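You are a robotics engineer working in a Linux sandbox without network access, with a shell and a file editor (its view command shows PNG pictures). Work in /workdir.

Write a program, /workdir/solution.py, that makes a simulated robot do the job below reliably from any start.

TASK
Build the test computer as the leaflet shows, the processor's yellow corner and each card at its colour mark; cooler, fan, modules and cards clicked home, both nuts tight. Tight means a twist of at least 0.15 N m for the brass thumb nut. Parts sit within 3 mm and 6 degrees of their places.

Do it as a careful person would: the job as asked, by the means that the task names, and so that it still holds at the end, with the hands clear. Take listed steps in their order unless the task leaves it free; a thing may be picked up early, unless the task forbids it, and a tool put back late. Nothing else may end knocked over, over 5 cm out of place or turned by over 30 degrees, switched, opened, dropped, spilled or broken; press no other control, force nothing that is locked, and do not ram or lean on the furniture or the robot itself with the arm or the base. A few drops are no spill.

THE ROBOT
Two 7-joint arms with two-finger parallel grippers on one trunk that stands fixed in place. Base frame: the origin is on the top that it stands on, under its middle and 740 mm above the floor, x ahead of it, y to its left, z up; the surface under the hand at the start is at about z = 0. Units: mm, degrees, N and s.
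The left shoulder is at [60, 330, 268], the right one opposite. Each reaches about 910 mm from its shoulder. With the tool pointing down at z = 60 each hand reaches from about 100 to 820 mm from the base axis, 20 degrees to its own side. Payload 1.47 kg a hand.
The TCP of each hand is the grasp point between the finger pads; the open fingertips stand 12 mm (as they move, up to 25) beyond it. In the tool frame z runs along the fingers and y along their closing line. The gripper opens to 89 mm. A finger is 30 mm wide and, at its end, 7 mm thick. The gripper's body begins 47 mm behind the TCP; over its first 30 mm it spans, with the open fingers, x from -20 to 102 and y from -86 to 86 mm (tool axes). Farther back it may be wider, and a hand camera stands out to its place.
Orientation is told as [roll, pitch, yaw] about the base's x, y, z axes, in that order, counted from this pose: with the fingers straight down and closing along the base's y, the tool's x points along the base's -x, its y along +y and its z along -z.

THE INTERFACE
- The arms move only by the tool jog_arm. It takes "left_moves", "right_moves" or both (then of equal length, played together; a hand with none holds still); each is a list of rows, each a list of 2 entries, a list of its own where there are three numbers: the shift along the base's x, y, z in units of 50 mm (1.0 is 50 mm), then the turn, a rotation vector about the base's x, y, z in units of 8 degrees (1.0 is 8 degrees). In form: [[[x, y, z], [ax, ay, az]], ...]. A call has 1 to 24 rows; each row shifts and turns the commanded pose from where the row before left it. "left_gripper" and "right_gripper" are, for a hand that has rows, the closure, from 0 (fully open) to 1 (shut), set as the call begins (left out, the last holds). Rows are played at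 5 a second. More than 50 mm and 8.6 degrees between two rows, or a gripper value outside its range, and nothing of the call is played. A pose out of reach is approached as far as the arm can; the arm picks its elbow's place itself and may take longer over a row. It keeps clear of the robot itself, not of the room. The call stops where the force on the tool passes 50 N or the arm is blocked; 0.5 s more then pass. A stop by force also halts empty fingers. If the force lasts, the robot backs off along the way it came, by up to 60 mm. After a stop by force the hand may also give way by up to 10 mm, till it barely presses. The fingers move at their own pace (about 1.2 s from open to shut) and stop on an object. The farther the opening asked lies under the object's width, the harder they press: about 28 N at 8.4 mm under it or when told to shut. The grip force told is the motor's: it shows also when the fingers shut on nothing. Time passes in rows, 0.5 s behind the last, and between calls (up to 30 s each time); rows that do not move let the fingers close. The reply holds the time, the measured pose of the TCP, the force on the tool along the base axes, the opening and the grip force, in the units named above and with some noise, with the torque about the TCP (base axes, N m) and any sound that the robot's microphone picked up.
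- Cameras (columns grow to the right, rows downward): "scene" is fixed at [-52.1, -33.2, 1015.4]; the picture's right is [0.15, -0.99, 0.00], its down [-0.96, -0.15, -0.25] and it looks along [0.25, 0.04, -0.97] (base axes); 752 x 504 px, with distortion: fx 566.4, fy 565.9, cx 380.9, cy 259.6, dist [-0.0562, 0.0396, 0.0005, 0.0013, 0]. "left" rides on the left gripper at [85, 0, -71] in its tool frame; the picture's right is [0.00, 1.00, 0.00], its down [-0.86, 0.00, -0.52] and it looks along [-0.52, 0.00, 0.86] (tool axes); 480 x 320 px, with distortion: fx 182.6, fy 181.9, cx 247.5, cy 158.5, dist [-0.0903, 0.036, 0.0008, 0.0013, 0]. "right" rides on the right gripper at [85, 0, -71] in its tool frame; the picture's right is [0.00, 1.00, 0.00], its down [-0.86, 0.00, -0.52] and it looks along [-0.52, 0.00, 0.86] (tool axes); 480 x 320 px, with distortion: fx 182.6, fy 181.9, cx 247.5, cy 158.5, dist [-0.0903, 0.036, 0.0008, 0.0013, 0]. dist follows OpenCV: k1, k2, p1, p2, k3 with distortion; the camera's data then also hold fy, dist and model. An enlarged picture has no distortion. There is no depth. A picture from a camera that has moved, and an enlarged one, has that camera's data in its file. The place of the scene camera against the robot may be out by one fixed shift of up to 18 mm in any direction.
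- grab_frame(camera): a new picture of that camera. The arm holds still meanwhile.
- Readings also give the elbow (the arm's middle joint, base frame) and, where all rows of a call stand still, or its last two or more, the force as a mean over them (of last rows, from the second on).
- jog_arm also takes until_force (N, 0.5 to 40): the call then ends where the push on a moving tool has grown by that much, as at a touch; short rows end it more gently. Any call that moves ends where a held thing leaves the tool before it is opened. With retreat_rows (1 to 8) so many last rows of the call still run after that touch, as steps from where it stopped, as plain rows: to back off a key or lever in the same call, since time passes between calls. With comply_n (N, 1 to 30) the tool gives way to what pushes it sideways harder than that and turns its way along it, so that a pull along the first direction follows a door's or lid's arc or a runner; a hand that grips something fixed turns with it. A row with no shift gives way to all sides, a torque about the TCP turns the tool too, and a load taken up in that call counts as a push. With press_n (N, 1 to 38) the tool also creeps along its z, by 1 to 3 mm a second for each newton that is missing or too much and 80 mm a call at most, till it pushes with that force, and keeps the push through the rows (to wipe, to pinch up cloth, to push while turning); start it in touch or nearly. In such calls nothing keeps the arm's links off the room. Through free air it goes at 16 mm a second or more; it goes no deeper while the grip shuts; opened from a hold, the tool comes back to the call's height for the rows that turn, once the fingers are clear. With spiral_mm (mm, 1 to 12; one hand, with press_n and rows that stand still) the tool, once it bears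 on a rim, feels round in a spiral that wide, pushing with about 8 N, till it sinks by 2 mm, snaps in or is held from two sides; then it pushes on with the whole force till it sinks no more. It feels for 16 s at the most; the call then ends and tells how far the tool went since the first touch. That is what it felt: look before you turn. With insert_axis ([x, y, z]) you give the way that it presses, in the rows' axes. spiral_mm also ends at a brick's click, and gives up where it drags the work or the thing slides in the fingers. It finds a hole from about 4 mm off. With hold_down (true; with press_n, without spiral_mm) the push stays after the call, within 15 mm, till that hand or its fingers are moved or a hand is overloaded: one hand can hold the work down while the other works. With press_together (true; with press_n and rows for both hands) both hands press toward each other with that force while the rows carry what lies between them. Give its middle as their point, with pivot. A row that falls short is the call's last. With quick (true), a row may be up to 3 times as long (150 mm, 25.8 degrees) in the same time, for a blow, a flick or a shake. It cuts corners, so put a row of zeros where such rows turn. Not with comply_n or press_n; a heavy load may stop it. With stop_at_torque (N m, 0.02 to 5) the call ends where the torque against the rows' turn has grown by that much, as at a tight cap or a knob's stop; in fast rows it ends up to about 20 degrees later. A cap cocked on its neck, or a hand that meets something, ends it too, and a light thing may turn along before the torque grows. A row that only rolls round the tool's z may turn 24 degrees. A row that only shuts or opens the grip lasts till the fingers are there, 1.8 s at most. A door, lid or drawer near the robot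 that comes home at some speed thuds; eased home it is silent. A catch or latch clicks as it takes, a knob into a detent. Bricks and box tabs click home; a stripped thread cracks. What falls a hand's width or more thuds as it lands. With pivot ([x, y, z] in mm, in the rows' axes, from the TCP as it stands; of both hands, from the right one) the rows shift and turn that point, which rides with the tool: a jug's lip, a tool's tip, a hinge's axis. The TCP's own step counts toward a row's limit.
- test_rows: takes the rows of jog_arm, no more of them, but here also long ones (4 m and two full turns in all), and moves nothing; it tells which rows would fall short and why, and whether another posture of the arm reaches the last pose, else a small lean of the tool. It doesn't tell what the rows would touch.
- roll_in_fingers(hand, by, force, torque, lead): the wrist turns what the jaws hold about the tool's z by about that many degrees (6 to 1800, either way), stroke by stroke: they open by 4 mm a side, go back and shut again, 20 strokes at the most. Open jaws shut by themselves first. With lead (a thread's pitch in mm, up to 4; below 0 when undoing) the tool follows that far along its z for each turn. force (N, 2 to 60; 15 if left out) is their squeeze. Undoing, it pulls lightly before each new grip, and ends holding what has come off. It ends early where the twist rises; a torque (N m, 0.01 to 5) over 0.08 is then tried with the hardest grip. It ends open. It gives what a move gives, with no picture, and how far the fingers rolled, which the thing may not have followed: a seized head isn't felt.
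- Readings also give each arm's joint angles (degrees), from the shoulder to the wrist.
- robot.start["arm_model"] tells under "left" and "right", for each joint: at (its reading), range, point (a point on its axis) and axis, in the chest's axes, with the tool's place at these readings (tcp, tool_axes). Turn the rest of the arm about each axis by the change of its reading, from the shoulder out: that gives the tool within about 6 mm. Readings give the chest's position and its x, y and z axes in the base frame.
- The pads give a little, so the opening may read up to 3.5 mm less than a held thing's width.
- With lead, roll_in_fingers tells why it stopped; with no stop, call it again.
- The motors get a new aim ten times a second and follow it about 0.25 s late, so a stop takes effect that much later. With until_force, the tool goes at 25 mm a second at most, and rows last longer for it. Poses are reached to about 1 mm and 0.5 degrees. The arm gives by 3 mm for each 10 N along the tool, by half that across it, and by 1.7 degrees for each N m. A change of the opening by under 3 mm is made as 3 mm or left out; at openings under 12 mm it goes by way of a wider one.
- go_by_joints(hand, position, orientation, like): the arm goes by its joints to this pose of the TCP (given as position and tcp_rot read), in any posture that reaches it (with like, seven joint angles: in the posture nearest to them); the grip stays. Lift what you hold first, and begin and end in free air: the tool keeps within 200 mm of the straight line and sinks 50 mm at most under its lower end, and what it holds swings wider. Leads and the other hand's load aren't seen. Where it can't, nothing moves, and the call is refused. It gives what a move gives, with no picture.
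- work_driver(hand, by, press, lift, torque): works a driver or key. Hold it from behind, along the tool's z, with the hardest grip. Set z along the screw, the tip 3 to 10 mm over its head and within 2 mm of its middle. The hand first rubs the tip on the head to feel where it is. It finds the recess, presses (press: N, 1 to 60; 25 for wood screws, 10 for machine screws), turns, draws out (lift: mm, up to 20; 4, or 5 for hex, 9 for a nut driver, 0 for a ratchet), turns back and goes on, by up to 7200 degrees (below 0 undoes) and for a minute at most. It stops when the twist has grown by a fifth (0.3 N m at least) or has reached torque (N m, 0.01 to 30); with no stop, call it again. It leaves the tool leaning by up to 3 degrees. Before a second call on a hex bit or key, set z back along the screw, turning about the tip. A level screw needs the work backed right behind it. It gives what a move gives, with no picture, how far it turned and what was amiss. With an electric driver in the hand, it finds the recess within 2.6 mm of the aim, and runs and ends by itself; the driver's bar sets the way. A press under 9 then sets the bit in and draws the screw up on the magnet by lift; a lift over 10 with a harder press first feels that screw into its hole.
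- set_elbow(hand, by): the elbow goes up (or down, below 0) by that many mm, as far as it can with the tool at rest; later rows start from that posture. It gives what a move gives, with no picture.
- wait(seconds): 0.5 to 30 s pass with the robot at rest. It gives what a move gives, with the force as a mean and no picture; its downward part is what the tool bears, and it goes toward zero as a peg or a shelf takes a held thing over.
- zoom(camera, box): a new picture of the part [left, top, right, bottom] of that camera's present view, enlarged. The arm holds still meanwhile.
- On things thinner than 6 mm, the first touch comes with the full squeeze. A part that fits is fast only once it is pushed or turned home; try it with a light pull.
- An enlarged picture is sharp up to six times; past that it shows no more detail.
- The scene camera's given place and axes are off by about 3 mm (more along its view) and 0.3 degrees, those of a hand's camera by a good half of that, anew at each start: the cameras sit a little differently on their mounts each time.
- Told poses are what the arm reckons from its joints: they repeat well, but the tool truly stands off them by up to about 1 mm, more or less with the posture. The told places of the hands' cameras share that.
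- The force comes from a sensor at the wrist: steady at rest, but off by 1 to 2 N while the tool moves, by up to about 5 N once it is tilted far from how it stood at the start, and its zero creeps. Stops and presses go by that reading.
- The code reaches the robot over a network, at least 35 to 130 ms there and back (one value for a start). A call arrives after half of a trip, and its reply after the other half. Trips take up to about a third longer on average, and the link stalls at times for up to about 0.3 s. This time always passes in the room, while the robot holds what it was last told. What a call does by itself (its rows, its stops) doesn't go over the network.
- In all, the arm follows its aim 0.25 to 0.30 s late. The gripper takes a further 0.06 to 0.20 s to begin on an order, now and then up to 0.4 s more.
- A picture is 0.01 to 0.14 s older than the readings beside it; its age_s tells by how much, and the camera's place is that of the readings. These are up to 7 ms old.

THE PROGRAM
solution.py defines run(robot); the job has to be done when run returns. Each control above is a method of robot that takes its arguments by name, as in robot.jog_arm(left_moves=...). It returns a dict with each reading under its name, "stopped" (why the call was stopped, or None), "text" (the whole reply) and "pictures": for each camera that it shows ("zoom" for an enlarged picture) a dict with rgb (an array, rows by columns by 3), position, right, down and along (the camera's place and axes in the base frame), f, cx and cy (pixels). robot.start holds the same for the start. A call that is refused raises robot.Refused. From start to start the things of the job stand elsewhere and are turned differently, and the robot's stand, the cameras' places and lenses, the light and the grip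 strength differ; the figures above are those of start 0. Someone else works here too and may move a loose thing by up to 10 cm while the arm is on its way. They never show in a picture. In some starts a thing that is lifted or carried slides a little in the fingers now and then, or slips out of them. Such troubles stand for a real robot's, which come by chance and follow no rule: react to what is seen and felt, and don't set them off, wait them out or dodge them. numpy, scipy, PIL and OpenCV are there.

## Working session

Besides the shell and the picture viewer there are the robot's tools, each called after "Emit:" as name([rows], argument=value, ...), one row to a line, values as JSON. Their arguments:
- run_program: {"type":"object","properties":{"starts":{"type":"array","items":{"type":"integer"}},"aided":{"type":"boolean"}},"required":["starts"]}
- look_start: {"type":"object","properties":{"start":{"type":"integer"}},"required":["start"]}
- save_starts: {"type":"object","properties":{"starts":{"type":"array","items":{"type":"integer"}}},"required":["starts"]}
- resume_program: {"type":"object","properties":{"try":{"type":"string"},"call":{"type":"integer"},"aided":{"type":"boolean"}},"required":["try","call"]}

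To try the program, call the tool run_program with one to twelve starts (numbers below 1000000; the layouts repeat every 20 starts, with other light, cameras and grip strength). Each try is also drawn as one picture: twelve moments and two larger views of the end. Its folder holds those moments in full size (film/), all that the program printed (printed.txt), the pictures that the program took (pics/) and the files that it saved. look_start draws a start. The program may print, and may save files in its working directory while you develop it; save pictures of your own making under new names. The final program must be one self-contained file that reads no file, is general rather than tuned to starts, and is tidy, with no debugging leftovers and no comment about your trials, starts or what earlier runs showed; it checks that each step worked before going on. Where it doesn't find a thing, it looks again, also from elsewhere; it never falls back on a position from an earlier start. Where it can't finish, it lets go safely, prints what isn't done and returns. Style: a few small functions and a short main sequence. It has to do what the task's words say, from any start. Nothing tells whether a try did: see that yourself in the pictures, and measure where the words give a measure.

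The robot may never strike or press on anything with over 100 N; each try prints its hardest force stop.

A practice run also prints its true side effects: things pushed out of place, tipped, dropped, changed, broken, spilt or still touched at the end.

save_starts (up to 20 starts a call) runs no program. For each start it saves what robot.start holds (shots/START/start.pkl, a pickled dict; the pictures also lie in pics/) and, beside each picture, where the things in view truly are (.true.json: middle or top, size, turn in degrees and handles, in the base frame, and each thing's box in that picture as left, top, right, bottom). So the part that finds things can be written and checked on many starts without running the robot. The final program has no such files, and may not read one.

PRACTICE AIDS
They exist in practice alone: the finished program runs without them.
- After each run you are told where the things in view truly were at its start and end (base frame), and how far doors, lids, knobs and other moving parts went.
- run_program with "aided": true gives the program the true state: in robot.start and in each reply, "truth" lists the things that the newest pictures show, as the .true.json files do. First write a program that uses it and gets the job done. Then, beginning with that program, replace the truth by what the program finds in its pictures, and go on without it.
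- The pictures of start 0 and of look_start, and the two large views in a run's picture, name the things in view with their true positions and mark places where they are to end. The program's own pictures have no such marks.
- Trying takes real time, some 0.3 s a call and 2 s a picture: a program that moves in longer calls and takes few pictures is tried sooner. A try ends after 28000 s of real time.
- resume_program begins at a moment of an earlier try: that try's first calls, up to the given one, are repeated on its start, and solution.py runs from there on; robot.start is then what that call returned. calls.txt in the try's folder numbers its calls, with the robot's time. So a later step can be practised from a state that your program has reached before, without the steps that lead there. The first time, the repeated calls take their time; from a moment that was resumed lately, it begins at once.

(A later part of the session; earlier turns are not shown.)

```bash
cd /workdir && cat src/a_geometry.py src/b_shapes.py src/c_arm.py
```

```text
"""Builds the test computer in the leaflet's order. Lengths are in mm, angles in degrees."""
import itertools
from collections import namedtuple
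from dataclasses import dataclass
from functools import cache
from operator import itemgetter

import cv2
import numpy as np
from scipy.linalg import eigh
from scipy.ndimage import gaussian_filter, gaussian_filter1d
from scipy.spatial.transform import Rotation


class Trouble(Exception):
    """A step did not work."""


# ---------------------------------------------------------------- geometry

def frame(place=(0, 0, 0), turn=(0, 0, 0)):
    """A 4x4 pose from a position and a rotation vector."""
    pose = np.eye(4)
    pose[:3, :3] = Rotation.from_rotvec(np.array(turn, float), degrees=True).as_matrix()
    pose[:3, 3] = place
    return pose


def upright(x, y, z, yaw=0):
    return frame((x, y, z), (0, 0, yaw))


def raised(pose, height):
    return frame((0, 0, height)) @ pose


def backed(tool, distance):
    """The tool drawn back, as nearly upward as the plane of its pads allows."""
    return frame(distance * unit(UP - tool[2, 1] * tool[:3, 1])) @ tool


def apply(pose, points):
    return np.asarray(points, float) @ pose[:3, :3].T + pose[:3, 3]


def turn_between(start, end):
    return Rotation.from_matrix(end[:3, :3] @ start[:3, :3].T).as_rotvec(degrees=True)


def yaw_of(pose):
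    return np.degrees(np.arctan2(pose[1, 0], pose[0, 0]))


def tilt_of(pose):
    return np.degrees(np.arccos(np.clip(pose[2, 2], -1, 1)))


def alike(first, second):
    return np.linalg.norm((first - second)[:3, 3]) < 12 and np.linalg.norm(turn_between(first, second)) < 25


def unit(vectors):
    return vectors / np.maximum(np.linalg.norm(vectors, axis=-1, keepdims=True), 1e-9)


def box(x, y, z):
    """A box from its three spans, as a row of middle and half sizes."""
    spans = np.array([x, y, z], float)
    return np.r_[spans.mean(1), np.abs(spans[:, 1] - spans[:, 0]) / 2]


def skin(boxes, step):
    """Points spread over the faces of boxes."""
    points = []
    for row in boxes:
        axes = [np.linspace(-1, 1, int(np.ceil(2 * half / step)) + 1) for half in row[3:]]
        grid = np.stack(np.meshgrid(*axes), -1).reshape(-1, 3)
        points.append(row[:3] + row[3:] * grid[np.abs(grid).max(1) == 1])
    return np.concatenate(points)


def distance_to(solids, points):
    """Signed distance from each point to the nearest of solids, a list of (pose, boxes)."""
    nearest = np.full(points.shape[:-1], 1e3)
    for pose, boxes in solids:
        out = np.abs(apply(inv(pose), points)[..., None, :] - boxes[:, :3]) - boxes[:, 3:]
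        distance = np.linalg.norm(np.maximum(out, 0), axis=-1) + np.minimum(out.max(-1), 0)
        nearest = np.minimum(nearest, distance.min(-1))
    return nearest


def near(solids, point, reach):
    """Those boxes of the solids that come within reach of the point."""
    kept = [(pose, boxes[(np.abs(apply(inv(pose), point) - boxes[:, :3]) - boxes[:, 3:]).max(1) < reach])
            for pose, boxes in solids]
    return [solid for solid in kept if len(solid[1])]


def hidden_by(solids, eye, points):
    """Which points the solids hide from an eye."""
    hidden = np.zeros(len(points), bool)
    for pose, boxes in solids:
        origin = apply(inv(pose), eye) - boxes[:, :3]
        ray = (points - eye) @ pose[:3, :3]
        ray = np.where(np.abs(ray) < 1e-9, 1e-9, ray)[:, None]
        half = np.maximum(boxes[:, 3:] - 0.3, 0.05)
        ends = np.stack([(-half - origin) / ray, (half - origin) / ray])
        enter, leave = ends.min(0).max(-1), ends.max(0).min(-1)
        hidden |= ((enter < leave) & (enter < 1) & (enter > 0)).any(1)
    return hidden


inv, by_worth, random = np.linalg.inv, itemgetter(0), np.random.default_rng(0)
UP, DOWN = np.array([0., 0, 1]), frame(turn=(0, 180, 0))    # a direction, and the tool's pose as it points down


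# ---------------------------------------------------------------- shapes

NO_FACE = np.zeros(3)


def edge(start, end, faces=(UP, NO_FACE), sign=0, pitch=3):
    """Samples of an edge: point, direction, the faces to its left and right, and +1 if the left one is brighter.

    An edge counts where just one of its two faces is turned to the camera, so one with a single face is a marking;
    the shorter that face's normal, the more squarely it has to be seen.
    """
    start, end = np.array(start, float), np.array(end, float)
    count = max(round(np.linalg.norm(end - start) / pitch), 2)
    return np.array([[*point, *unit(end - start), *faces[0], *faces[1], sign]
                     for point in np.linspace(start, end, count + 2)[1:-1]])


def rectangle(x, y, half_x, half_y):
    return np.array([(-1, -1), (1, -1), (1, 1), (-1, 1)]) * (half_x, half_y) + (x, y)


def circle(x, y, radius, sides=12):
    angles = np.arange(sides) * 2 * np.pi / sides
    return np.c_[np.cos(angles), np.sin(angles)] * radius * (1 + 4.4 / sides ** 2) + (x, y)


def marking(corners, z, sign, pitch=3):
    """The border of a flat patch that is brighter (+1) or darker (-1) than what is round it."""
    return np.concatenate([edge((*a, z), (*b, z), sign=sign, pitch=pitch)
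                           for a, b in zip(corners, np.roll(corners, -1, 0))])


def brows(corners, z, pitch=3):
    """The edges where the top of an upright prism meets its visible, darker sides."""
    return np.concatenate([edge((*a, z), (*b, z), (np.cross(unit(np.r_[b - a, 0]), UP), NO_FACE), 1, pitch)
                           for a, b in zip(corners, np.roll(corners, -1, 0))])


def outline(corners, low, high, sign=0, pitch=3, foot=True, top=True):
    """The silhouette of an upright prism: that of its top, and that of its sides and foot."""
    following = np.roll(corners, -1, 0)
    sides = np.cross(unit(np.c_[following - corners, np.zeros(len(corners))]), UP)
    edges = []
    for k, (a, b) in enumerate(zip(corners, following)):
        if top:
            edges.append(edge((*a, high), (*b, high), (UP, sides[k]), sign, pitch))
        if foot:
            edges.append(edge((*a, low), (*b, low), (sides[k], -UP), sign, pitch))
            edges.append(edge((*a, low), (*a, high), (sides[k - 1], sides[k]), sign, pitch))
    return np.concatenate(edges)


def turned(edges, pose):
    return np.c_[apply(pose, edges[:, :3]), (edges[:, 3:12].reshape(-1, 3) @ pose[:3, :3].T).reshape(-1, 9), edges[:, 12]]


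def underside(corners, z, sign=0, pitch=3):
    """A marking that shows from below."""
    return turned(marking(corners[::-1] * (1, -1), -z, sign, pitch), frame(turn=(180, 0, 0)))


def block(x, y, half_x, half_y, low, high):
    return box((x - half_x, x + half_x), (y - half_y, y + half_y), (low, high))


class Shape:
    def __init__(self, boxes, edges):
        self.boxes, self.edges = np.array(boxes), np.concatenate(edges)
        self.skin = skin(self.boxes, 8)
        self.hull = np.r_[self.skin, self.edges[:, :3]]
        self.middle = (self.skin.min(0) + self.skin.max(0)) / 2
        self.radius = np.linalg.norm(self.skin - self.middle, axis=1).max()
        self.span = max(self.radius, 33)    # a closer picture shows more than the shape knows of


SOCKET, REGULATOR_SLOT = (55.8, 25.25), (121.95, 25.25)
MEMORY_SLOTS = (69.85, -61.9), (69.85, -85.95)
CARD_SLOTS = (-95.4, 15.25), (-54.72, 15.25), (-14.05, 15.25)
CARD_SEATS = [(x, 20.75, 90.5) for x, _ in CARD_SLOTS]
POSTS = (20.3, 25.25), (91.3, 25.25)
STUDS = (-120.6, 90.7), (23.5, 90.7)
MARKS = [rectangle(x, -39.85, 11.15, 8.13) for x, _ in CARD_SLOTS]

CHASSIS = Shape(
    [block(0, 0, 142, 105, 0, 8), block(0, -10, 138, 90, 8, 15), block(*SOCKET, 22.9, 22.9, 15, 24),
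     block(*REGULATOR_SLOT, 4.3, 33.7, 15, 24.2), block(-48.5, 91.2, 79.4, 6.9, 90, 96.7)]
    + [block(*slot, 55.75, 4.2, 15, 23.1) for slot in MEMORY_SLOTS]
    + [block(x, 15.25, 4.65, 44, 15, 29) for x in np.linspace(-95.4, -14.05, 5)]
    + [block(*post, 5.5, 5.5, 15, 28.2) for post in POSTS]
    + [block(*np.add(SOCKET, 24.7 * side), *26.5 - 24.7 * abs(side), 15, 27) for side in np.r_[np.eye(2), -np.eye(2)]]
    + [block(*stud, half, half, 8, top) for stud in STUDS for half, top in ((7, 98.5), (2.2, 118))],
    [marking(mark, 14.92, 1, 4) for mark in MARKS]
    + [marking(rectangle(-45.3, -91.8, 22.1, 3.6), 14.92, 1, 5),
       marking(np.array([(19.8, -10.7), (36.2, -10.7), (19.8, 5.7)]), 14.92, 1),
       marking(rectangle(*SOCKET, 18.05, 18.05), 24, -1, 4),
       outline(rectangle(-92.5, -69.9, 13.45, 13.45), 15, 16.3, 0, 6, False),
       outline(rectangle(0, -10, 138, 90), 8, 15, 0, 12, False), outline(rectangle(0, 0, 142, 105), 0, 7.7, 0, 12),
       outline(rectangle(*REGULATOR_SLOT, 4.3, 33.7), 15, 24.25, 0, 4, False),
       outline(rectangle(-48.5, 91.2, 79.4, 6.9), 90, 96.7, 0, 6, False)]
    + [outline(rectangle(*slot, 55.75, 4.17), 15, 23.1, 0, 5, False) for slot in MEMORY_SLOTS]
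    + [outline(rectangle(*slot, 4.65, 44.05), 15, 29, 1, 5, False) for slot in CARD_SLOTS])
STUD = Shape([block(0, 0, 2, 2, -20, 0)],
             [outline(circle(0, 0, 2.95), -11, -2, 0, 1.5, top=False), marking(circle(0, 0, 2, 10), 0, 0)])


def tray(depth, rests):
    """A holder with its back wall and its rests, each given by middle, half sizes and height."""
    rests = [(0, depth - 2.7, 95, 1.7, 28)] + rests
    return Shape([block(0, 0, 95, depth, 0, 10)] + [block(*rest[:4], 10, rest[4]) for rest in rests],
                 [outline(rectangle(0, 0, 95, depth), 0, 10, 0, 6), outline(rectangle(*rests[0][:4]), 10, 28, 0, 8, False)]
                 + [brows(rectangle(*rest[:4]), rest[4], 5) for rest in rests])


CHIP_HOLDER = tray(110, [(-60, -10, 17, 17, 20), (-45, 62, 22, 22, 21), (12, -10, 15, 15, 14), (70, 58, 3.9, 34, 17.5),
                         (-35, -66, 55.5, 3.9, 16), (-35, -98, 55.5, 3.9, 16)])
CARD_HOLDER = tray(100, [(x, -14, 4.8, 44.4, 21.6) for x in (-75, -30, 15)] + [(70, y, 13, 4, 19) for y in (-48, 42)])

PROCESSOR = Shape(
    [block(0, 0, 22.5, 22.5, 0, 2.6), block(0, 0, 13.7, 13.7, 2.6, 4.6)],
    [outline(np.array([(-22.5, -15.6), (-15.6, -22.5), (22.5, -22.5), (22.5, 22.5), (-22.5, 22.5)]), 0, 2.6, 0, 3, False),
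     underside(rectangle(0, 0, 22.5, 22.5), 0),
     marking(rectangle(0, 0, 13.7, 13.7), 4.6, 1, 2.5), edge((-6.4, -22.5, 2.6), (-22.5, -6.4, 2.6), sign=1, pitch=1.5)])


def heat_sink():
    """Eleven fins on a plate, with a push pin in a tab at either end and four pins for the fan."""
    plate, fins, pins = rectangle(0, 0, 25.8, 26), range(-25, 26, 5), (-35.5, 35.5)
    tabs = outline(rectangle(0, 0, 40.5, 5.75), 0, 3.4, 0, 2)
    edges = [outline(plate, 0, 30, 0, 4, top=False), underside(plate, 0, 0, 5), tabs[np.abs(tabs[:, 0]) > 26]]
    for side, pin in zip((-1, 1), pins):
        rim = np.array([(0.78, -26, 5), (0.78, -26, 30), (0.78, 26, 30), (0.78, 26, 5)]) * (side, side, 1)
        edges += [edge(start + (x, 0, 0), end + (x, 0, 0), (face, NO_FACE), 1, 12)
                  for x in fins for start, end, face in zip(rim, rim[1:], ((0, -side, 0), UP, (0, side, 0)))]
        edges += [edge(*rim[1:3] + (25 * side, 0, 0), (UP, (side, 0, 0)), 0, 4),
                  outline(circle(pin, 0, 3.5, 8), 3.4, 7.6, 0, 3, False)]
    return Shape([block(0, 0, 25.8, 26, 0, 5), block(0, 0, 40.5, 5.75, 0, 3.4)]
                 + [block(x, 0, 0.78, 26, 5, 30) for x in fins] + [block(x, 0, 2.4, 2.4, -9, 7.6) for x in pins]
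                 + [block(*pin, 1, 1, 30, 37) for pin in rectangle(0, 0, 20, 20)], edges)


COOLER = heat_sink()
FAN = Shape(
    [block(0, 0, 25, 25, 0, 12)],
    [outline(np.array([(-22, -25), (22, -25), (25, -22), (25, 22), (22, 25), (-22, 25), (-25, 22), (-25, -22)]),
             0.9, 12), marking(circle(0, 0, 9.55, 20), 12, 1)]
    + [face(hole, z, -1, 5) for face, z in ((marking, 12), (underside, 0))
       for hole in (circle(0, 0, 23.2, 16), *(circle(*pin, 1.85, 5) for pin in rectangle(0, 0, 20, 20)))])


def board(half, height, tongue, notch, foot, boxes, chips=(), bracket=()):
    """A circuit board that runs along y and hangs from its top edge, with a notched, gilt tongue between two y."""
    first, last = tongue
    corners = np.array([(half, 0), (-half, 0), (-half, -height), (first, -height), (first, -foot), (notch - 2, -foot),
                        (notch - 2, -height), (notch + 2, -height), (notch + 2, -foot), (last, -foot),
                        (last, -height), (half, -height)])
    gilt = [edge(*((y, -height - 0.2, 0.8 * side) for y in tongue[::-side]), (side * UP, NO_FACE), 1, 2) for side in (-1, 1)]
    dark = [edge((*a, 1.8 * side), (*b, 1.8 * side), (0.35 * side * UP, NO_FACE), 0, 4)
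            for chip in chips for a, b in zip(chip, np.roll(chip, -1, 0)) for side in (-1, 1)]
    flat = np.concatenate([outline(corners, -0.8, 0.8, 0, 2), *gilt, *dark])
    return Shape([block(0, 0, 0.8, half, -height, 0), box((-0.8, 0.8), tongue, (-foot, -height)), *boxes],
                 [turned(flat, frame(turn=np.full(3, 120 / 3 ** 0.5))), *bracket])


REGULATOR = board(33, 36.4, (-30, 30), 14.5, 42, [block(-5, 0, 4.2, 30, -33, -17)])
MEMORY = board(54, 25, (-52, 52), 0, 31, [block(0, 0, 1.8, 50, -22.6, -10.6)],
               chips=[rectangle(y, -16.6, 4.8, 6) for y in np.linspace(-44.8, 44.8, 8)])
CARD = board(60, 62, (-45.5, 34), 13.7, 70,
             [block(5, 0, 4, 58, -60, -20), block(6.7, 60.7, 9, 0.5, -62, 6.5), block(6.7, 66.3, 9, 6, 5.5, 6.5)],
             bracket=[marking(rectangle(6.7, 66.3, 9, 6), 6.5, 0, 2),
                      outline(rectangle(6.7, 60.7, 9, 0.5), -62, 5, top=False)])
BAR = Shape(
    [block(0, 0, 81, 7, 0, 8)],
    [outline(rectangle(0, 0, 81, 7), 0, 8, 0, 4)] + [marking(circle(x, 0, 3.75, 10), 8, 0) for x in (-72, 72)])
NUT = Shape(
    [block(0, 0, 10.4, 6, 5, 15), block(0, 0, 6, 10.4, 5, 15), block(0, 0, 4.9, 4.9, 0, 5)],
    [outline(circle(0, 0, 11.7, 24), 5.6, 14.6), outline(circle(0, 0, 7), 0, 4, top=False),
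     marking(circle(0, 0, 3.25), 15, -1), underside(circle(0, 0, 3.25), 0, -1), underside(circle(0, 0, 7), 0)])


# ---------------------------------------------------------------- the robot's shape and reach

def fingertip(gap):
    """How far the fingertips stand beyond the TCP at this opening."""
    return np.sqrt(55 ** 2 - (gap / 2 - 9) ** 2) - 29.8


def hand_boxes(gap):
    tip, boxes = fingertip(gap), []
    for side in (-1, 1):
        for half_x, inner, outer, low, high in ((16, 0, 7, 0, 41), (9, 7, 14, 9, 50), (16, 0, 22, 41, 72),
                                                (7, 22, 36, 52, 85), (7, 36, 50, 61, 95)):
            boxes.append(box((-half_x, half_x), side * (gap / 2 + np.array([inner, outer])), (tip - low, tip - high)))
    return np.array(boxes + [box((-27, 27), (-52, 52), (-47, -150)), box((-52, -27), (-18, 18), (-78, -130)),
                             box((70, 106), (-14, 14), (-62, -100)), box((27, 70), (-7, 7), (-90, -125))])


@cache
def hand_skin(gap, step=200):
    return skin(hand_boxes(gap), step)


def lowest(tool, gap):
    return apply(tool, hand_skin(round(gap)))[:, 2].min()


def finger_edges(side, gap=88.8):
    """The silhouette of an open finger as the hand's own camera sees it."""
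    pad, tip = side * gap / 2, fingertip(gap)
    lines = (((16, pad + 7.4 * side, tip - 4), (16, pad + 7.4 * side, tip - 17)),
             ((15, pad + 3 * side, tip - 1), (15, pad + 6 * side, tip - 1)),
             ((-10, pad, tip - 1.6), (10, pad, tip - 1.6)), ((-14, pad, tip - 22), (-14, pad, tip - 6)))
    return np.concatenate([edge(*line, ((1, 0, 0), NO_FACE), side, 1) for line in lines])


FINGERS = Shape([block(0, 0, 1, 1, -1, 1)], [finger_edges(-1), finger_edges(1)])
# The back of a finger that holds a board, as it is seen from the tool's +y or -y.
FINGER_BACKS = Shape([block(0, 0, 1, 1, -1, 1)], [
    edge((x0, 7.8 * side, z0), (x1, 7.8 * side, z1), ((0, side, 0), NO_FACE), 0, 1) for side in (-1, 1)
    for x0, z0, x1, z1 in ((-16, -12, -16, 21), (-12, 25.3, 12, 25.3), (16, 21, 16, -12))])


def rod(link, start, end, radius, count=2):
    return [(link, *point, radius) for point in np.linspace(start, end, count)]


# Balls (link, x, y, z, radius) that fill the right arm as it points straight up; the left is its mirror image.
ARM_BALLS = np.array(
    rod(0, (0, 0, 40), (0, 0, 200), 50, 4) + rod(0, (0, -5, 268), (0, 20, 268), 52)
    + rod(1, (0, 80, 268), (0, 70, 370), 55) + rod(1, (0, 30, 410), (0, 0, 470), 50)
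    + rod(2, (10, 0, 510), (52, 0, 561), 50) + rod(3, (52, -70, 561), (-15, -70, 575), 56)
    + rod(3, (-25, -45, 640), (-25, 0, 730), 52, 3) + rod(4, (-25, 20, 810), (-25, 55, 900), 42)
    + rod(5, (-25, 0, 903), (-101, 0, 903), 46) + rod(5, (-101, 0, 950), (-101, 0, 1000), 44)
    + rod(6, (-101, -22, 1060), (-101, 22, 1060), 40) + rod(6, (-189, 0, 1069), (-150, 0, 1042), 22)
    + rod(6, (-101, -45, 1105), (-101, 45, 1105), 28, 3) + rod(6, (-101, -15, 1155), (-101, 15, 1155), 22))
POLE_BALLS = np.array(rod(0, (2, 0, 120), (-70, 0, 450), 20, 12) + rod(0, (-70, 0, 480), (-120, 0, 900), 45, 8))
STAND = (np.eye(4), np.array([box((-112, 75), (-27, 27), (82, 106)), block(0, 0, 42, 42, 0, 82),
                              block(0, 0, 62, 35, 0, 10)]))
COLUMNS = [(upright(60, y, 0, yaw), np.array([block(0, 0, 60, 25, 0, 12), block(0, 0, 48, 20, 0, 300)]))
           for y in (-330, 330) for yaw in (0, 45, 90, 135)]


def ball_gaps(first, first_radii, second, second_radii):
    apart = np.linalg.norm(first[..., :, None, :] - second[..., None, :, :], axis=-1)
    return (apart - first_radii[:, None] - second_radii).min((-1, -2))


class Chain:
    """The kinematics of one arm, for many postures at once."""

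    def __init__(self, start, side):
        model = start['arm_model'][side]
        self.mirror = 1 if side == 'right' else -1
        self.rest, self.limits = np.array(model['at']), np.array(model['range'])
        self.axes = unit(np.array(model['axis']))
        self.points = np.array(model['point']) + start['chest position']
        self.tcp = frame(np.array(model['tcp']) + start['chest position'])
        self.tcp[:3, :3] = np.array(model['tool_axes']).T
        self.owner, self.radii = ARM_BALLS[:, 0].astype(int), ARM_BALLS[:, 4]
        straight = ARM_BALLS[:, 1:4] * (1, self.mirror, 1) + (*self.points[0, :2], 0)
        back = inv(self.links(np.zeros((1, 7)))[0])
        self.centres = np.array([(*apply(back[link], point), 1) for link, point in zip(self.owner, straight)])

    def links(self, joints):
        turns = (joints - self.rest)[..., None] * self.axes
        spins = Rotation.from_rotvec(turns.reshape(-1, 3), degrees=True).as_matrix().reshape(-1, 7, 3, 3)
        links = np.tile(np.eye(4), (len(joints), 7, 1, 1))
        links[..., :3, :3] = spins
        links[..., :3, 3] = self.points - np.einsum('nkij,kj->nki', spins, self.points)
        for k in range(1, 7):
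            links[:, k] = links[:, k - 1] @ links[:, k]
        return links

    def tools(self, joints):
        return self.links(joints)[:, 6] @ self.tcp

    def balls(self, joints):
        return np.einsum('nkij,kj->nki', self.links(joints)[:, self.owner, :3], self.centres)

    def solve(self, goal, joints, rounds=30):
        """Takes each posture the shortest way to the goal; tells which got there."""
        joints = joints.copy()
        for _ in range(rounds):
            links = self.links(joints)
            tools = links[:, 6] @ self.tcp
            turn = Rotation.from_matrix(goal[:3, :3] @ tools[:, :3, :3].transpose(0, 2, 1)).as_rotvec()
            error = np.c_[(goal[:3, 3] - tools[:, :3, 3]) / 300, turn]
            axes = np.einsum('nkij,kj->nki', links[..., :3, :3], self.axes)
            points = np.einsum('nkij,kj->nki', links[..., :3, :3], self.points) + links[..., :3, 3]
            slopes = np.concatenate([np.cross(axes, tools[:, None, :3, 3] - points) / 300, axes], -1)
            square = slopes.transpose(0, 2, 1) @ slopes + 3e-4 * np.eye(6)
            step = np.degrees(slopes @ np.linalg.solve(square, error[..., None]))[..., 0]
            joints += step * 25 / np.maximum(np.abs(step).max(1, keepdims=True), 25)
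        return joints, np.abs(error).max(1) < 2e-3

    def postures(self, goal):
        """Elbow-up postures at the goal."""
        out = goal[:2, 3] - self.points[0, :2]
        bearing = np.degrees(np.arctan2(out[1], out[0]))
        seeds = []
        for swivel, lean in itertools.product(range(-75, 76, 15), (-30, 20)):
            spin = self.mirror * (bearing - yaw_of(goal @ DOWN))
            seeds.append([self.mirror * bearing - swivel, lean, swivel, 120, 0, 65, spin % 360 - 180])
        joints, reached = self.solve(goal, np.array(seeds, float))
        joints[:, 4::2] = (joints[:, 4::2] + 180) % 360 - 180
        return joints[reached & (np.abs(joints[:, 2]) < 100) & (joints[:, 5] > 15)]

    def slack(self, joints):
        """Degrees left before any joint's end."""
        return np.minimum(joints - self.limits[:, 0], self.limits[:, 1] - joints).min(1)

    def own_clearance(self, balls):
        """How far the arm keeps from itself and from the camera's pole."""
        low, high, hand = self.owner <= 1, self.owner >= 4, self.owner == 6
        middle = (self.owner == 2) | (self.owner == 3)
        return np.min([ball_gaps(balls[:, high], self.radii[high], balls[:, low], self.radii[low]),
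                       ball_gaps(balls[:, hand], self.radii[hand], balls[:, middle], self.radii[middle]),
                       ball_gaps(balls, self.radii, POLE_BALLS[:, 1:4], POLE_BALLS[:, 4])], 0)
```

```bash
cd /workdir && cat src/d_vision.py src/e_motion.py
```

```text
# ---------------------------------------------------------------- seeing

def facing(edges, sight):
    """For edges seen along these lines: whether the left face shows, and whether the edge stands out."""
    along, left, right = ((edges[:, k:k + 3] * sight).sum(1) for k in (3, 6, 9))
    grazed = (np.abs(along) > 0.97) | (right == 0) & (left < 0.2)
    return left > 1e-6, ((left > 1e-6) != (right > 1e-6)) & ~grazed


class View:
    """An enlarged picture with its camera, and the hand that hides part of it."""

    def __init__(self, picture, camera, hand, grey=128):
        self.rgb, self.grey = picture['rgb'].astype(np.float32), grey
        self.f, self.centre = picture['f'], np.array([picture['cx'], picture['cy']])
        self.camera, self.eye, self.hand = camera, camera[:3, 3], hand

    def move(self, change):
        self.camera = change @ self.camera
        self.eye = self.camera[:3, 3]

    def project(self, points):
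        local = (points - self.eye) @ self.camera[:3, :3]
        return local[..., :2] / np.maximum(local[..., 2:], 1) * self.f + self.centre

    def ground(self, spots, height):
        """Where the rays through these spots of the picture come down to this height."""
        rays = (spots - self.centre) / self.f @ self.camera[:3, :2].T + self.camera[:3, 2]
        return self.eye + rays * (height - self.eye[2]) / np.minimum(rays[..., 2:], -0.01)

    def cover(self, solids, margin):
        """A mask of the solids in the picture, grown by so many pixels."""
        mask = np.zeros(self.rgb.shape[:2], np.uint8)
        for pose, boxes in solids:
            for row in boxes:
                corners = apply(pose, skin([row], 1e4))
                if ((corners - self.eye) @ self.camera[:3, 2]).min() > 20:
                    cv2.fillConvexPoly(mask, cv2.convexHull(np.rint(self.project(corners)).astype(np.int32)), 1)
        grow = cv2.dilate if margin > 0 else cv2.erode
        return grow(mask, np.ones((3, 3)), iterations=abs(margin)) > 0

    def colours(self, points):
        u, v = np.rint(self.project(points)).astype(int).clip(0, np.array(self.rgb.shape[1::-1]) - 1).T
        return self.rgb[v, u]

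    def shows(self, points, solids):
        spots = self.project(points)
        shown = ((spots > 3) & (spots < np.array(self.rgb.shape[1::-1]) - 4)).all(1)
        shown[shown] = ~hidden_by(solids + self.hand, self.eye, points[shown])
        return shown

    def edges(self, shape, pose, solids):
        """The shape's edges that show here: their points, their normals in the picture, and their signs."""
        points = apply(pose, shape.edges[:, :3])
        sight = unit(apply(inv(pose), self.eye) - shape.edges[:, :3])
        left, keep = facing(shape.edges, sight)
        keep[keep] = self.shows(points[keep], solids + [(pose, shape.boxes)])
        rows, points = shape.edges[keep], points[keep]
        along = unit(self.project(points + rows[:, 3:6] @ pose[:3, :3].T * 0.1) - self.project(points))
        return rows[:, :3], along[:, ::-1] * (1, -1), rows[:, 12] * np.where(left[keep], 1, -1)

    def nearest_edges(self, spots, normals, signs, reach):
        """For each spot, how far along its normal the picture has a matching edge, and whether it has one."""
        steps = np.arange(-np.ceil(reach) - 3, np.ceil(reach) + 3.1, 0.5)
        sideways = normals[:, None, None, ::-1] * (1, -1) * np.arange(-2, 3)[:, None]
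        grid = (spots[:, None, None] + normals[:, None, None] * steps[:, None, None] + sideways).astype(np.float32)
        strips = cv2.remap(self.rgb, grid.reshape(len(spots), -1, 2), None, cv2.INTER_LINEAR,
                           borderMode=cv2.BORDER_REPLICATE).reshape(*grid.shape[:3], 3)
        slopes = 2 * gaussian_filter1d(strips, 1.5, axis=1, order=1)
        slope = slopes.mean(2)
        strength = np.linalg.norm(slope, axis=2) * (slope.sum(2) * signs[:, None] >= 0)
        ragged = np.linalg.norm(slopes.std(2), axis=2)
        peaks = (strength >= np.roll(strength, 1, 1)) & (strength > np.roll(strength, -1, 1))
        peaks &= (np.abs(steps) <= reach + 0.25) & (strength > FAINT) & (strength > 2 * ragged)
        best = (peaks * np.sqrt(strength) * np.exp(-(steps / reach) ** 2)).argmax(1).clip(1, len(steps) - 2)
        rows = np.arange(len(spots))
        before, at, after = (strength[rows, best + k] for k in (-1, 0, 1))
        return steps[best] + 0.25 * (before - after) / np.minimum(before - 2 * at + after, -1e-6), peaks[rows, best]


FAINT = 3.0
SURE = 0.4    # the share of a thing's edges that must show where it is taken to be
Match = namedtuple('Match', 'pose share least')    # least: the share among those that run in the worst direction
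TURNS = np.concatenate([(Rotation.from_euler('z', yaw, degrees=True) * Rotation.create_group('O')).as_matrix()
                        for yaw in range(0, 90, 9)] + [Rotation.random(2500, random_state=0).as_matrix()])


def edge_maps(rgb):
    """Four layers that tell, whatever the contrast, which way the picture's edges run and which side is brighter."""
    smooth = cv2.GaussianBlur(rgb, (0, 0), 0.7)
    gx, gy = cv2.Sobel(smooth, -1, 1, 0) / 8, cv2.Sobel(smooth, -1, 0, 1) / 8
    xx, xy, yy = (gx * gx).sum(2), (gx * gy).sum(2), (gy * gy).sum(2)
    scale = 2 * cv2.GaussianBlur(xx + yy, (0, 0), 1.6) + FAINT ** 2
    root = np.sqrt(3 * scale)
    return np.dstack([(xx - yy) / scale, 2 * xy / scale, gx.sum(2) / root, gy.sum(2) / root])


def edge_weights(normals, signs):
    """What each of those layers should hold at edges with these normals."""
    x, y = normals.T
    return np.c_[np.c_[x * x - y * y, 2 * x * y] * (signs == 0)[:, None], normals * signs[:, None]].astype(np.float32)


def placed(poses, points):
    return points @ poses[:, :3, :3].transpose(0, 2, 1) + poses[:, None, :3, 3]


class Guess:
    """A pose and how far it may be out: shifts along and turns about the axes of a pivot."""

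    def __init__(self, pose, pivot, doubt):
        self.pose, self.pivot, self.doubt = pose, pivot, np.array(doubt, float)

    def changed(self, changes):
        moves = np.tile(np.eye(4), (len(changes), 1, 1))
        moves[:, :3, :3] = Rotation.from_rotvec(changes[:, 3:], degrees=True).as_matrix()
        moves[:, :3, 3] = changes[:, :3]
        return self.pivot @ moves @ (inv(self.pivot) @ self.pose)


def search(shape, views, guess, solids):
    """The change of the guess that lays the shape's edges best on the pictures' edges."""
    doubt, cues = guess.doubt, []
    for view in views:
        points, normals, signs = view.edges(shape, guess.pose, solids)
        some = random.permutation(len(points))[:160]
        pixels = view.f / np.linalg.norm(apply(guess.pose, shape.middle) - view.eye)
        cues.append((view, edge_maps(view.rgb), points[some], edge_weights(normals, signs)[some], pixels))
    leaders, count = np.zeros((1, 6)), max(sum(len(cue[2]) for cue in cues), 1)
    for spread in (1, 0.45, 0.2, 0.1, 0.05):
        changes = np.r_[leaders, random.choice(leaders, 2500) + random.normal(size=(2500, 6)) * doubt * spread]
        poses, scores = guess.changed(changes), np.zeros(len(changes))
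        for view, maps, points, weights, pixels in cues:
            blur = max(0.5, 0.2 * spread * doubt[:3].max() * pixels)
            u, v = np.rint(view.project(placed(poses, points))).astype(int).T
            layers = cv2.GaussianBlur(maps, (0, 0), blur)[v.clip(0, len(maps) - 1), u.clip(0, maps.shape[1] - 1)]
            scores += np.einsum('pnk,pk->n', layers, weights) * np.hypot(1, blur / 1.3) / count
        order = np.argsort(0.008 * ((changes / doubt) ** 2).sum(1) - scores)
        leaders = changes[order[:round(10 + 50 * spread)]]
    return leaders[0]


def polish(shape, views, guess, solids, change):
    """Draws the shape's edges onto the nearest ones in the pictures; tells what it found."""
    stiffness = guess.doubt ** -2
    for reach in (3, 2, 1.5, 1.5):
        poses = guess.changed(change + np.r_[np.zeros((1, 6)), 0.01 * np.eye(6)])
        slopes, misses, seen = np.zeros((0, 6)), np.zeros(0), np.zeros(0, bool)
        for view in views:
            points, normals, signs = view.edges(shape, poses[0], solids)
            if len(points):
                spots = view.project(placed(poses, points))
                miss, found = view.nearest_edges(spots[0], normals, signs, reach)
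                slopes = np.r_[slopes, ((spots[1:] - spots[0]) * normals).sum(2).T / 0.01]
                misses, seen = np.r_[misses, miss], np.r_[seen, found]
        step = np.zeros(6)
        for _ in range(5):
            weighted = slopes.T * seen / (1 + ((misses - slopes @ step) / (0.3 * reach)) ** 2) / (1 + len(seen) / 40)
            step = np.linalg.solve(weighted @ slopes + np.diag(stiffness), weighted @ misses - stiffness * change)
        change = change + step
    seen &= np.abs(misses - slopes @ step) < 1
    shifts = slopes[:, :2]
    least = eigh(shifts[seen].T @ shifts[seen], shifts.T @ shifts + 10 * np.eye(2), eigvals_only=True)[0]
    return Match(guess.changed(change[None])[0], seen.sum() / max(len(seen), 25), least)


def fit(shape, views, guess, solids):
    starts = np.zeros(6), search(shape, views, guess, solids)
    return max((polish(shape, views, guess, solids, start) for start in starts), key=lambda match: match.share)


def contrast(view, shape, pose):
    """How little the colours within the shape's outline have in common with those round it, from 0 to 1."""
    logs = np.log(view.rgb + 30)
    colours = np.dstack([logs.mean(2) * 0.75 - 3.4, np.diff(logs)])
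    hull = cv2.convexHull(np.rint(view.project(apply(pose, shape.hull))).astype(np.int32))
    outside = cv2.fillConvexPoly(np.ones(logs.shape[:2], np.uint8), hull, 0)
    away = cv2.distanceTransform(outside, cv2.DIST_L2, 3)
    regions = view.cover([(pose, shape.boxes)], -1), (away > 1.5) & (away < 2.5 + 0.1 * np.sqrt((outside == 0).sum()))
    counts = [np.histogramdd(colours[region], 24, [(-0.9, 0.9)] * 3)[0] / max(region.sum(), 1) for region in regions]
    return 1 - np.minimum(*(gaussian_filter(count, 0.6) for count in counts)).sum()


def coarse_maps(view, blur):
    """The directions of the picture's edges, at a scale of so many pixels, with little regard to soft shadows."""
    logs = 180 * np.log(view.rgb + 30)
    maps = sum(edge_maps(cv2.GaussianBlur(picture, (0, 0), blur / 3) - 0.7 * cv2.GaussianBlur(picture, (0, 0), 3 * blur))
               for picture in (view.rgb, logs - logs.mean(2, keepdims=True)))
    return cv2.GaussianBlur(maps[..., :2], (0, 0), 0.8 * blur)


def likely_poses(shape, view, place, reach, bed):
    """For standing, leaning, lying and overturned, the poses near the place and on the bed that suit the picture best."""
    pixels = view.f / np.linalg.norm(place - view.eye)
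    blur = max(shape.radius * pixels / 16, 1)
    maps, steps = coarse_maps(view, blur), np.arange(-reach * pixels, reach * pixels, 1.5 * blur)
    shifts = np.stack(np.meshgrid(steps, steps), -1).reshape(-1, 2)
    edges, found = random.permutation(shape.edges)[:300], []
    for turn in TURNS:
        middle = view.ground(view.project(place), bed - ((shape.skin - shape.middle) @ turn[2]).min())
        rows = edges[facing(edges, unit((view.eye - middle) @ turn + shape.middle - edges[:, :3]))[1]]
        points = (rows[:, :3] - shape.middle) @ turn.T + middle
        spots = view.project(points)
        x, y = unit(view.project(points + rows[:, 3:6] @ turn.T * 0.1) - spots).T
        ways = np.c_[y * y - x * x, -2 * x * y]
        ways /= 1 + ways @ ways.mean(0, keepdims=True).T    # rare directions count for more
        layers = cv2.remap(maps, (spots + shifts[:, None]).astype(np.float32), None, cv2.INTER_NEAREST)
        scores = layers.reshape(len(shifts), -1) @ ways.ravel() / np.sqrt((ways ** 2).sum() + 10)
        found.append((scores.max(), view.ground(view.project(middle) + shifts[scores.argmax()], middle[2]), turn))
    found.sort(key=by_worth, reverse=True)
    for low, high in itertools.pairwise((0, 5, 30, 75, 105, 175, 181)):
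        taken = []
        for _, middle, turn in found:
            axes = turn[:, 2] if shape is NUT else turn
            if low <= tilt_of(turn) < high and len(taken) < 4 and all(np.abs(axes - old).max() > 0.3 for old in taken):
                taken.append(axes)
                pose = frame(middle - turn @ shape.middle)
                pose[:3, :3] = turn
                yield pose


# ---------------------------------------------------------------- moving

CEILING = 128    # nothing on the table but the leaflet reaches this height
OPEN = 89
TOO_TIGHT = -4   # the least margin that an arm can work with
TABLE = (np.eye(4), box((-300, 900), (-900, 900), (-100, 0))[None])
LOW_AIR = (np.eye(4), box((-300, 900), (-900, 900), (-100, CEILING))[None])
STILL = [[0, 0, 0], [0, 0, 0]]
PAD = frame((0, 0, 17))    # the middle of what the pads hold


def camera_of(picture):
    camera = frame(picture['position'])
    camera[:3, :3] = np.c_[picture['right'], picture['down'], picture['along']]
    return camera


def above(tool, part=None, place=None):
    """The tool's pose, raised till it, and a part at this place in it, hang clear of everything."""
    points = np.r_[hand_skin(18), apply(place, part.shape.skin) if part else np.zeros((0, 3))]
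    return raised(tool, max(CEILING + 15 - apply(tool, points)[:, 2].min(), 0))


class Arm:
    def __init__(self, robot, side, room):
        self.robot, self.side, self.room = robot, side, room
        self.chain, self.refused, self.grey = Chain(robot.start, side), [], 128
        self.read(robot.start)
        self.pose[:3, :3] = self.chain.tcp[:3, :3]
        self.aim, self.lens = self.pose, robot.start['pictures'][side]
        self.told_mount = self.mount = inv(self.pose) @ camera_of(self.lens)

    def read(self, reply):
        self.reply, self.gap = reply, reply[self.side + '_finger_gap']
        heard = ''.join(line for line in reply['text'].splitlines() if line.startswith('heard'))
        self.room.clicks += heard.count('snap') + heard.count('click') - heard.count('pop')
        self.joints = np.array(reply[self.side + '_joint angles'])
        self.force = np.array(reply[self.side + '_contact_force'])
        turn = Rotation.from_euler('xyz', reply[self.side + '_tcp_rot'], degrees=True)
        self.pose = frame(reply[self.side + '_position'], turn.as_rotvec(degrees=True)) @ DOWN

    def call(self, control, **arguments):
        self.read(getattr(self.robot, control)(**arguments))
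        return self.reply['stopped']

    def play(self, rows, gap=None, **options):
        if gap is not None:
            options[self.side + '_gripper'] = float(np.clip(1 - gap / OPEN, 0, 1))
        return self.call('jog_arm', **{self.side + '_moves': rows}, **options)

    def jog(self, goal, pace=30, **options):
        """Goes straight to the goal, pace mm to a row; tells why it stopped, if it did."""
        shift, turn = goal[:3, 3] - self.aim[:3, 3], turn_between(self.aim, goal)
        count = int(np.clip(max(np.linalg.norm(shift) / pace, np.linalg.norm(turn) / 6) + 1, 1, 22))
        stopped = self.play([[list(shift / count / 50), list(turn / count / 8)]] * count + [STILL] * 2, **options)
        self.aim = self.pose if stopped else goal
        return stopped

    def glide(self, goal, pace=30, within=1.2, **options):
        """Goes straight to the goal, and corrects till the hand is within so many mm of it."""
        for _ in range(5):
            if self.jog(goal, pace, **options):
                raise Trouble(f'the {self.side} hand met something')
            miss = np.linalg.norm(self.pose[:3, 3] - goal[:3, 3])
            if miss < within and np.linalg.norm(turn_between(self.pose, goal)) < 0.5:
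                return
            self.aim = self.pose
        if miss > within + 1.5:
            raise Trouble(f'the {self.side} hand was held up')

    def touch(self, goal, force=4):
        """Goes slowly toward the goal till something pushes back; tells how far above the goal it ended."""
        self.jog(goal, 2, until_force=force)
        return self.pose[2, 3] - goal[2, 3]

    def yield_through(self, rows, **options):
        """Plays rows in which the hand gives way to what it touches."""
        stopped = self.play(rows, **options)
        self.aim = self.pose
        return stopped

    def press(self, force, rows, **options):
        """Pushes straight down with this force while so many rows pass. The push stays."""
        self.yield_through([STILL] * rows, press_n=force, insert_axis=[0, 0, -1], **options)

    def feel_round(self):
        """Presses lightly and feels round in a spiral till what the hand holds sinks in."""
        self.press(10, 4, spiral_mm=4)

    def relax(self):
        self.press(1, 6, comply_n=1)

    def twist(self, angle, **options):
        """Turns the hand clockwise with what it grips; tells whether the torque stopped it almost at once."""
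        start, count = self.pose, int(angle / 6)
        stopped = self.yield_through([[[0, 0, 0], [0, 0, -angle / count / 8]]] * count, comply_n=1.5, **options)
        return 'torque' in (stopped or '') and np.linalg.norm(turn_between(start, self.pose)) < 20

    def rise(self):
        """Goes straight up, gently at first, till the fingers and what they hold are clear of everything."""
        top = above(self.aim, self.load(), self.load() and self.load().place)
        if top[2, 3] > self.aim[2, 3] + 5:
            self.jog(backed(self.aim, min(20, top[2, 3] - self.aim[2, 3])), 6)
            self.glide(frame(self.aim[:3, 3] * (1, 1, 0) - top[:3, 3] * (1, 1, 0)) @ top, within=3)

    def grip(self, gap):
        self.play([STILL] * int(4 + abs(gap - self.gap) / 12), gap)

    def bear_down(self, force, floor, rock=0):
        """Pushes down, ever harder up to this force, till a click is heard or the hand is at the floor.

        The hand rocks by so many mm along its x. The push slants toward the shoulder, since the loaded arm bends
        away from it, and gives way to what pushes it sideways. It ends early if the hand skids. The push stays.
        """
        start, unloaded, push = self.pose[:3, 3], self.force, np.zeros(3)
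        inward = unit((self.chain.points[0] - start) * (1, 1, 0))
        swing = np.diff(np.sin(np.linspace(0, 2 * np.pi, 9)))[:, None] * rock * unit(self.pose[:3, 0] * (1, 1, 0))
        while push[2] < force and self.pose[2, 3] > floor and self.room.clicks < 1:
            shift = 3 * (0.4 * inward - UP) + 0.35 * push * (1, 1, 0)
            stopped = self.play([[list(row / 50), [0, 0, 0]] for row in shift / 8 + swing] + [STILL] * 2)
            self.aim, push = self.pose if stopped else frame(shift) @ self.aim, self.force - unloaded
            if stopped or np.linalg.norm((self.pose[:3, 3] - start)[:2]) > 4:
                return

    def ease(self):
        """Takes the strain off the hand where it stands."""
        self.jog(self.pose, 3)

    def load(self):
        return next((thing for thing in self.room.things if thing.base is self), None)

    def margins(self, joints, solids):
        """How much room each posture leaves the arm, in mm beyond what it needs."""
        chain, other = self.chain, self.room.other(self)
        balls, links = chain.balls(joints), (chain.owner > 0) & (chain.owner < 6)
        shunned = chain.owner < (6 if other.load() and not other.load().ready else 7)    # hands may meet to pass a part
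        return np.min([chain.own_clearance(balls) - 15, 3 * (chain.slack(joints) - 4),
                       ball_gaps(balls, chain.radii, other.chain.balls(other.joints[None])[:, shunned], chain.radii[shunned]) - 15,
                       (balls[..., 1] - chain.radii).min(1) - self.room.wall,
                       (distance_to(solids, balls[:, links]) - chain.radii[links]).min(1) - 10,
                       *(3 * np.abs(joints - posture)[:, :6].max(1) - 45 for posture in self.refused)], 0)

    def follow(self, joints, poses):
        """Where these postures end as the hand goes through the poses, and their least margins on the way."""
        margins, solids = np.full(len(joints), 35.), [TABLE, STAND, self.room.leaflet] + self.room.solids()[:1]
        for pose in poses:
            joints, reached = self.chain.solve(pose, joints, 10)
            bent = 2 * (joints[:, [3, 5]] - (35, 15)).min(1)
            forward = ((160, 130) - np.abs(joints[:, [0, 2]])).min(1) / 2
            margins = np.min([margins, self.margins(joints, solids), bent, forward, np.where(reached, 35, -1e3)], 0)
        return joints, margins

    def posture_for(self, poses):
        """The posture at the first pose from which the hand best goes through the others, and its margin."""
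        joints = self.chain.postures(poses[-1])
        if not len(joints):
            return None, -1e3
        joints, margins = self.follow(joints, poses[::-1])
        best = (margins - 0.04 * np.abs(joints[:, 2]) - 0.01 * np.abs(joints - self.joints).sum(1)).argmax()
        return joints[best], margins[best]

    def route(self, posture):
        """Postures on the way to this one, between which the joints can turn evenly without touching anything."""
        load, solids = self.load(), [LOW_AIR, self.room.leaflet]
        points = hand_skin(round(self.gap), 60)
        if load:
            points = np.r_[points, apply(load.place, skin(load.shape.boxes, 60))]

        def room_at(path):
            return np.minimum(self.margins(path, solids), distance_to(solids, placed(self.chain.tools(path), points)).min(1))

        def is_free(start, end):
            room = room_at(np.linspace(start, end, int(np.abs(end - start).max() / 6) + 2))
            return room.min() >= min(room[0] - 2, room[-1] - 2, 8)

        def extended(ways, stop):
            nearest = sorted(ways, key=lambda way: 40 * len(way) + np.abs(way[-1] - stop).max())[:3]
            return next((way + [stop] for way in nearest if is_free(way[-1], stop)), None)

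        if is_free(self.joints, posture):
            return [posture]
        trees = [[self.joints]], [[posture]]
        for spread in np.linspace(5, 50, 1000):
            stop = self.joints + (posture - self.joints) * random.uniform(0.2, 0.8) + random.normal(size=7) * spread * 0.6
            stop[[1, 3]] -= spread * random.uniform(0, 0.6)
            if stop[5] > 15 and room_at(stop[None])[0] > 8:
                out, back = ways = [extended(tree, stop) for tree in trees]
                if out and back:
                    return out[1:] + back[-2::-1]
                for tree, way in zip(trees, ways):
                    tree.extend([way] if way else [])
        raise Trouble(f'the {self.side} arm has no free way')

    def travel(self, posture, goal):
        """Goes through the free air above the work to this posture, which has the hand at the goal."""
        stops, steps = [self.joints] + self.route(posture), []
        for a, b in zip(stops, stops[1:]):
            steps.extend(np.linspace(a, b, int((np.abs(b - a) / (60, 40, 60, 40, 60, 40, 150)).max()) + 2)[1:])
        for like, pose in zip(steps, [*self.chain.tools(np.array(steps))[:-1], goal]):
            angles = Rotation.from_matrix((pose @ DOWN)[:3, :3]).as_euler('xyz', degrees=True)
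            try:
                stopped = self.call('go_by_joints', hand=self.side, position=list(pose[:3, 3]), orientation=list(angles),
                                    like=list(like))
            except self.robot.Refused:
                self.refused.append(like)
                raise
            self.aim = self.pose if stopped else pose
            if stopped:
                raise Trouble(f'the {self.side} arm was stopped on its way')

    def go(self, goal):
        posture, margin = self.posture_for([goal])
        if margin < 0:
            raise Trouble(f'the {self.side} arm cannot get there')
        self.travel(posture, goal)

    def park(self):
        """Goes high over its side of the table, with the shoulder turned as far out of the way as the room allows."""
        place = upright(345, -350 * self.chain.mirror, 500, 180) @ DOWN
        if np.abs(self.aim - place).max() > 1e-6:
            joints, margins = self.follow(self.chain.postures(place), [place])
            self.travel(joints[(10 * np.minimum(margins, 0) - np.abs(joints[:, 0] - 65)).argmax()], place)

    def look(self, point, span):
        """An enlarged picture that shows about span mm to either side of the point."""
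        x, y, depth = apply(inv(self.pose @ self.mount), point)
        half = np.clip(self.lens['f'] * span / depth, 27, 159) * np.array([1.5, 1])
        bend = 1 - 0.06 * min((x * x + y * y) / depth ** 2, 1)
        middle = np.array([x, y]) / depth * bend * self.lens['f'] + (self.lens['cx'], self.lens['cy'])
        middle = np.clip(middle, half, (480, 320) - half)
        picture = self.robot.zoom(camera=self.side, box=[*(middle - half), *(middle + half)])['pictures']['zoom']
        self.pose = camera_of(picture) @ inv(self.told_mount)
        return View(picture, self.pose @ self.mount, [(self.pose, hand_boxes(self.gap))], self.grey)

    def look_round(self, point):
        """A wide view; it also tells which colour the grey table has for this camera."""
        view = self.look(point, 290)
        self.grey = view.grey = np.median(view.rgb, (0, 1))
        return view

    def look_twice(self, point, *spans):
        """For each span, two views of the point from either side of where the hand is."""
        pairs = [[self.aim @ frame((0, aside, 0)) for aside in pair] for pair in ((-25, 25), (-40, 0), (40, 0))]
        views = []
        for pose in max(pairs, key=lambda pair: min(self.follow(self.joints[None], pair)[1][0], 10)):
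            self.glide(pose, within=3)
            views.append([self.look(point, span) for span in spans])
        return list(zip(*views))

    def calibrate(self):
        """Finds the camera's true place on the hand from its view of the open fingers."""
        views = [self.look(apply(self.pose, (0, y, 0)), 22) for y in (-47, 47)]
        for view in views:
            view.hand = []
        best = Match(self.pose, 0, 0)
        for depth in 2, 4, 6, 2:
            match = fit(FINGERS, views, Guess(best.pose, self.pose, (2.5, 2, depth, 0.3, 0.02, 0.3)), [])
            best = match if match.share >= best.share else best
        if best.share < 0.65:
            self.glide(raised(self.aim, 20), within=3)
            raise Trouble(f'the {self.side} fingers are not to be seen')
        self.mount = inv(best.pose) @ self.pose @ self.mount
```

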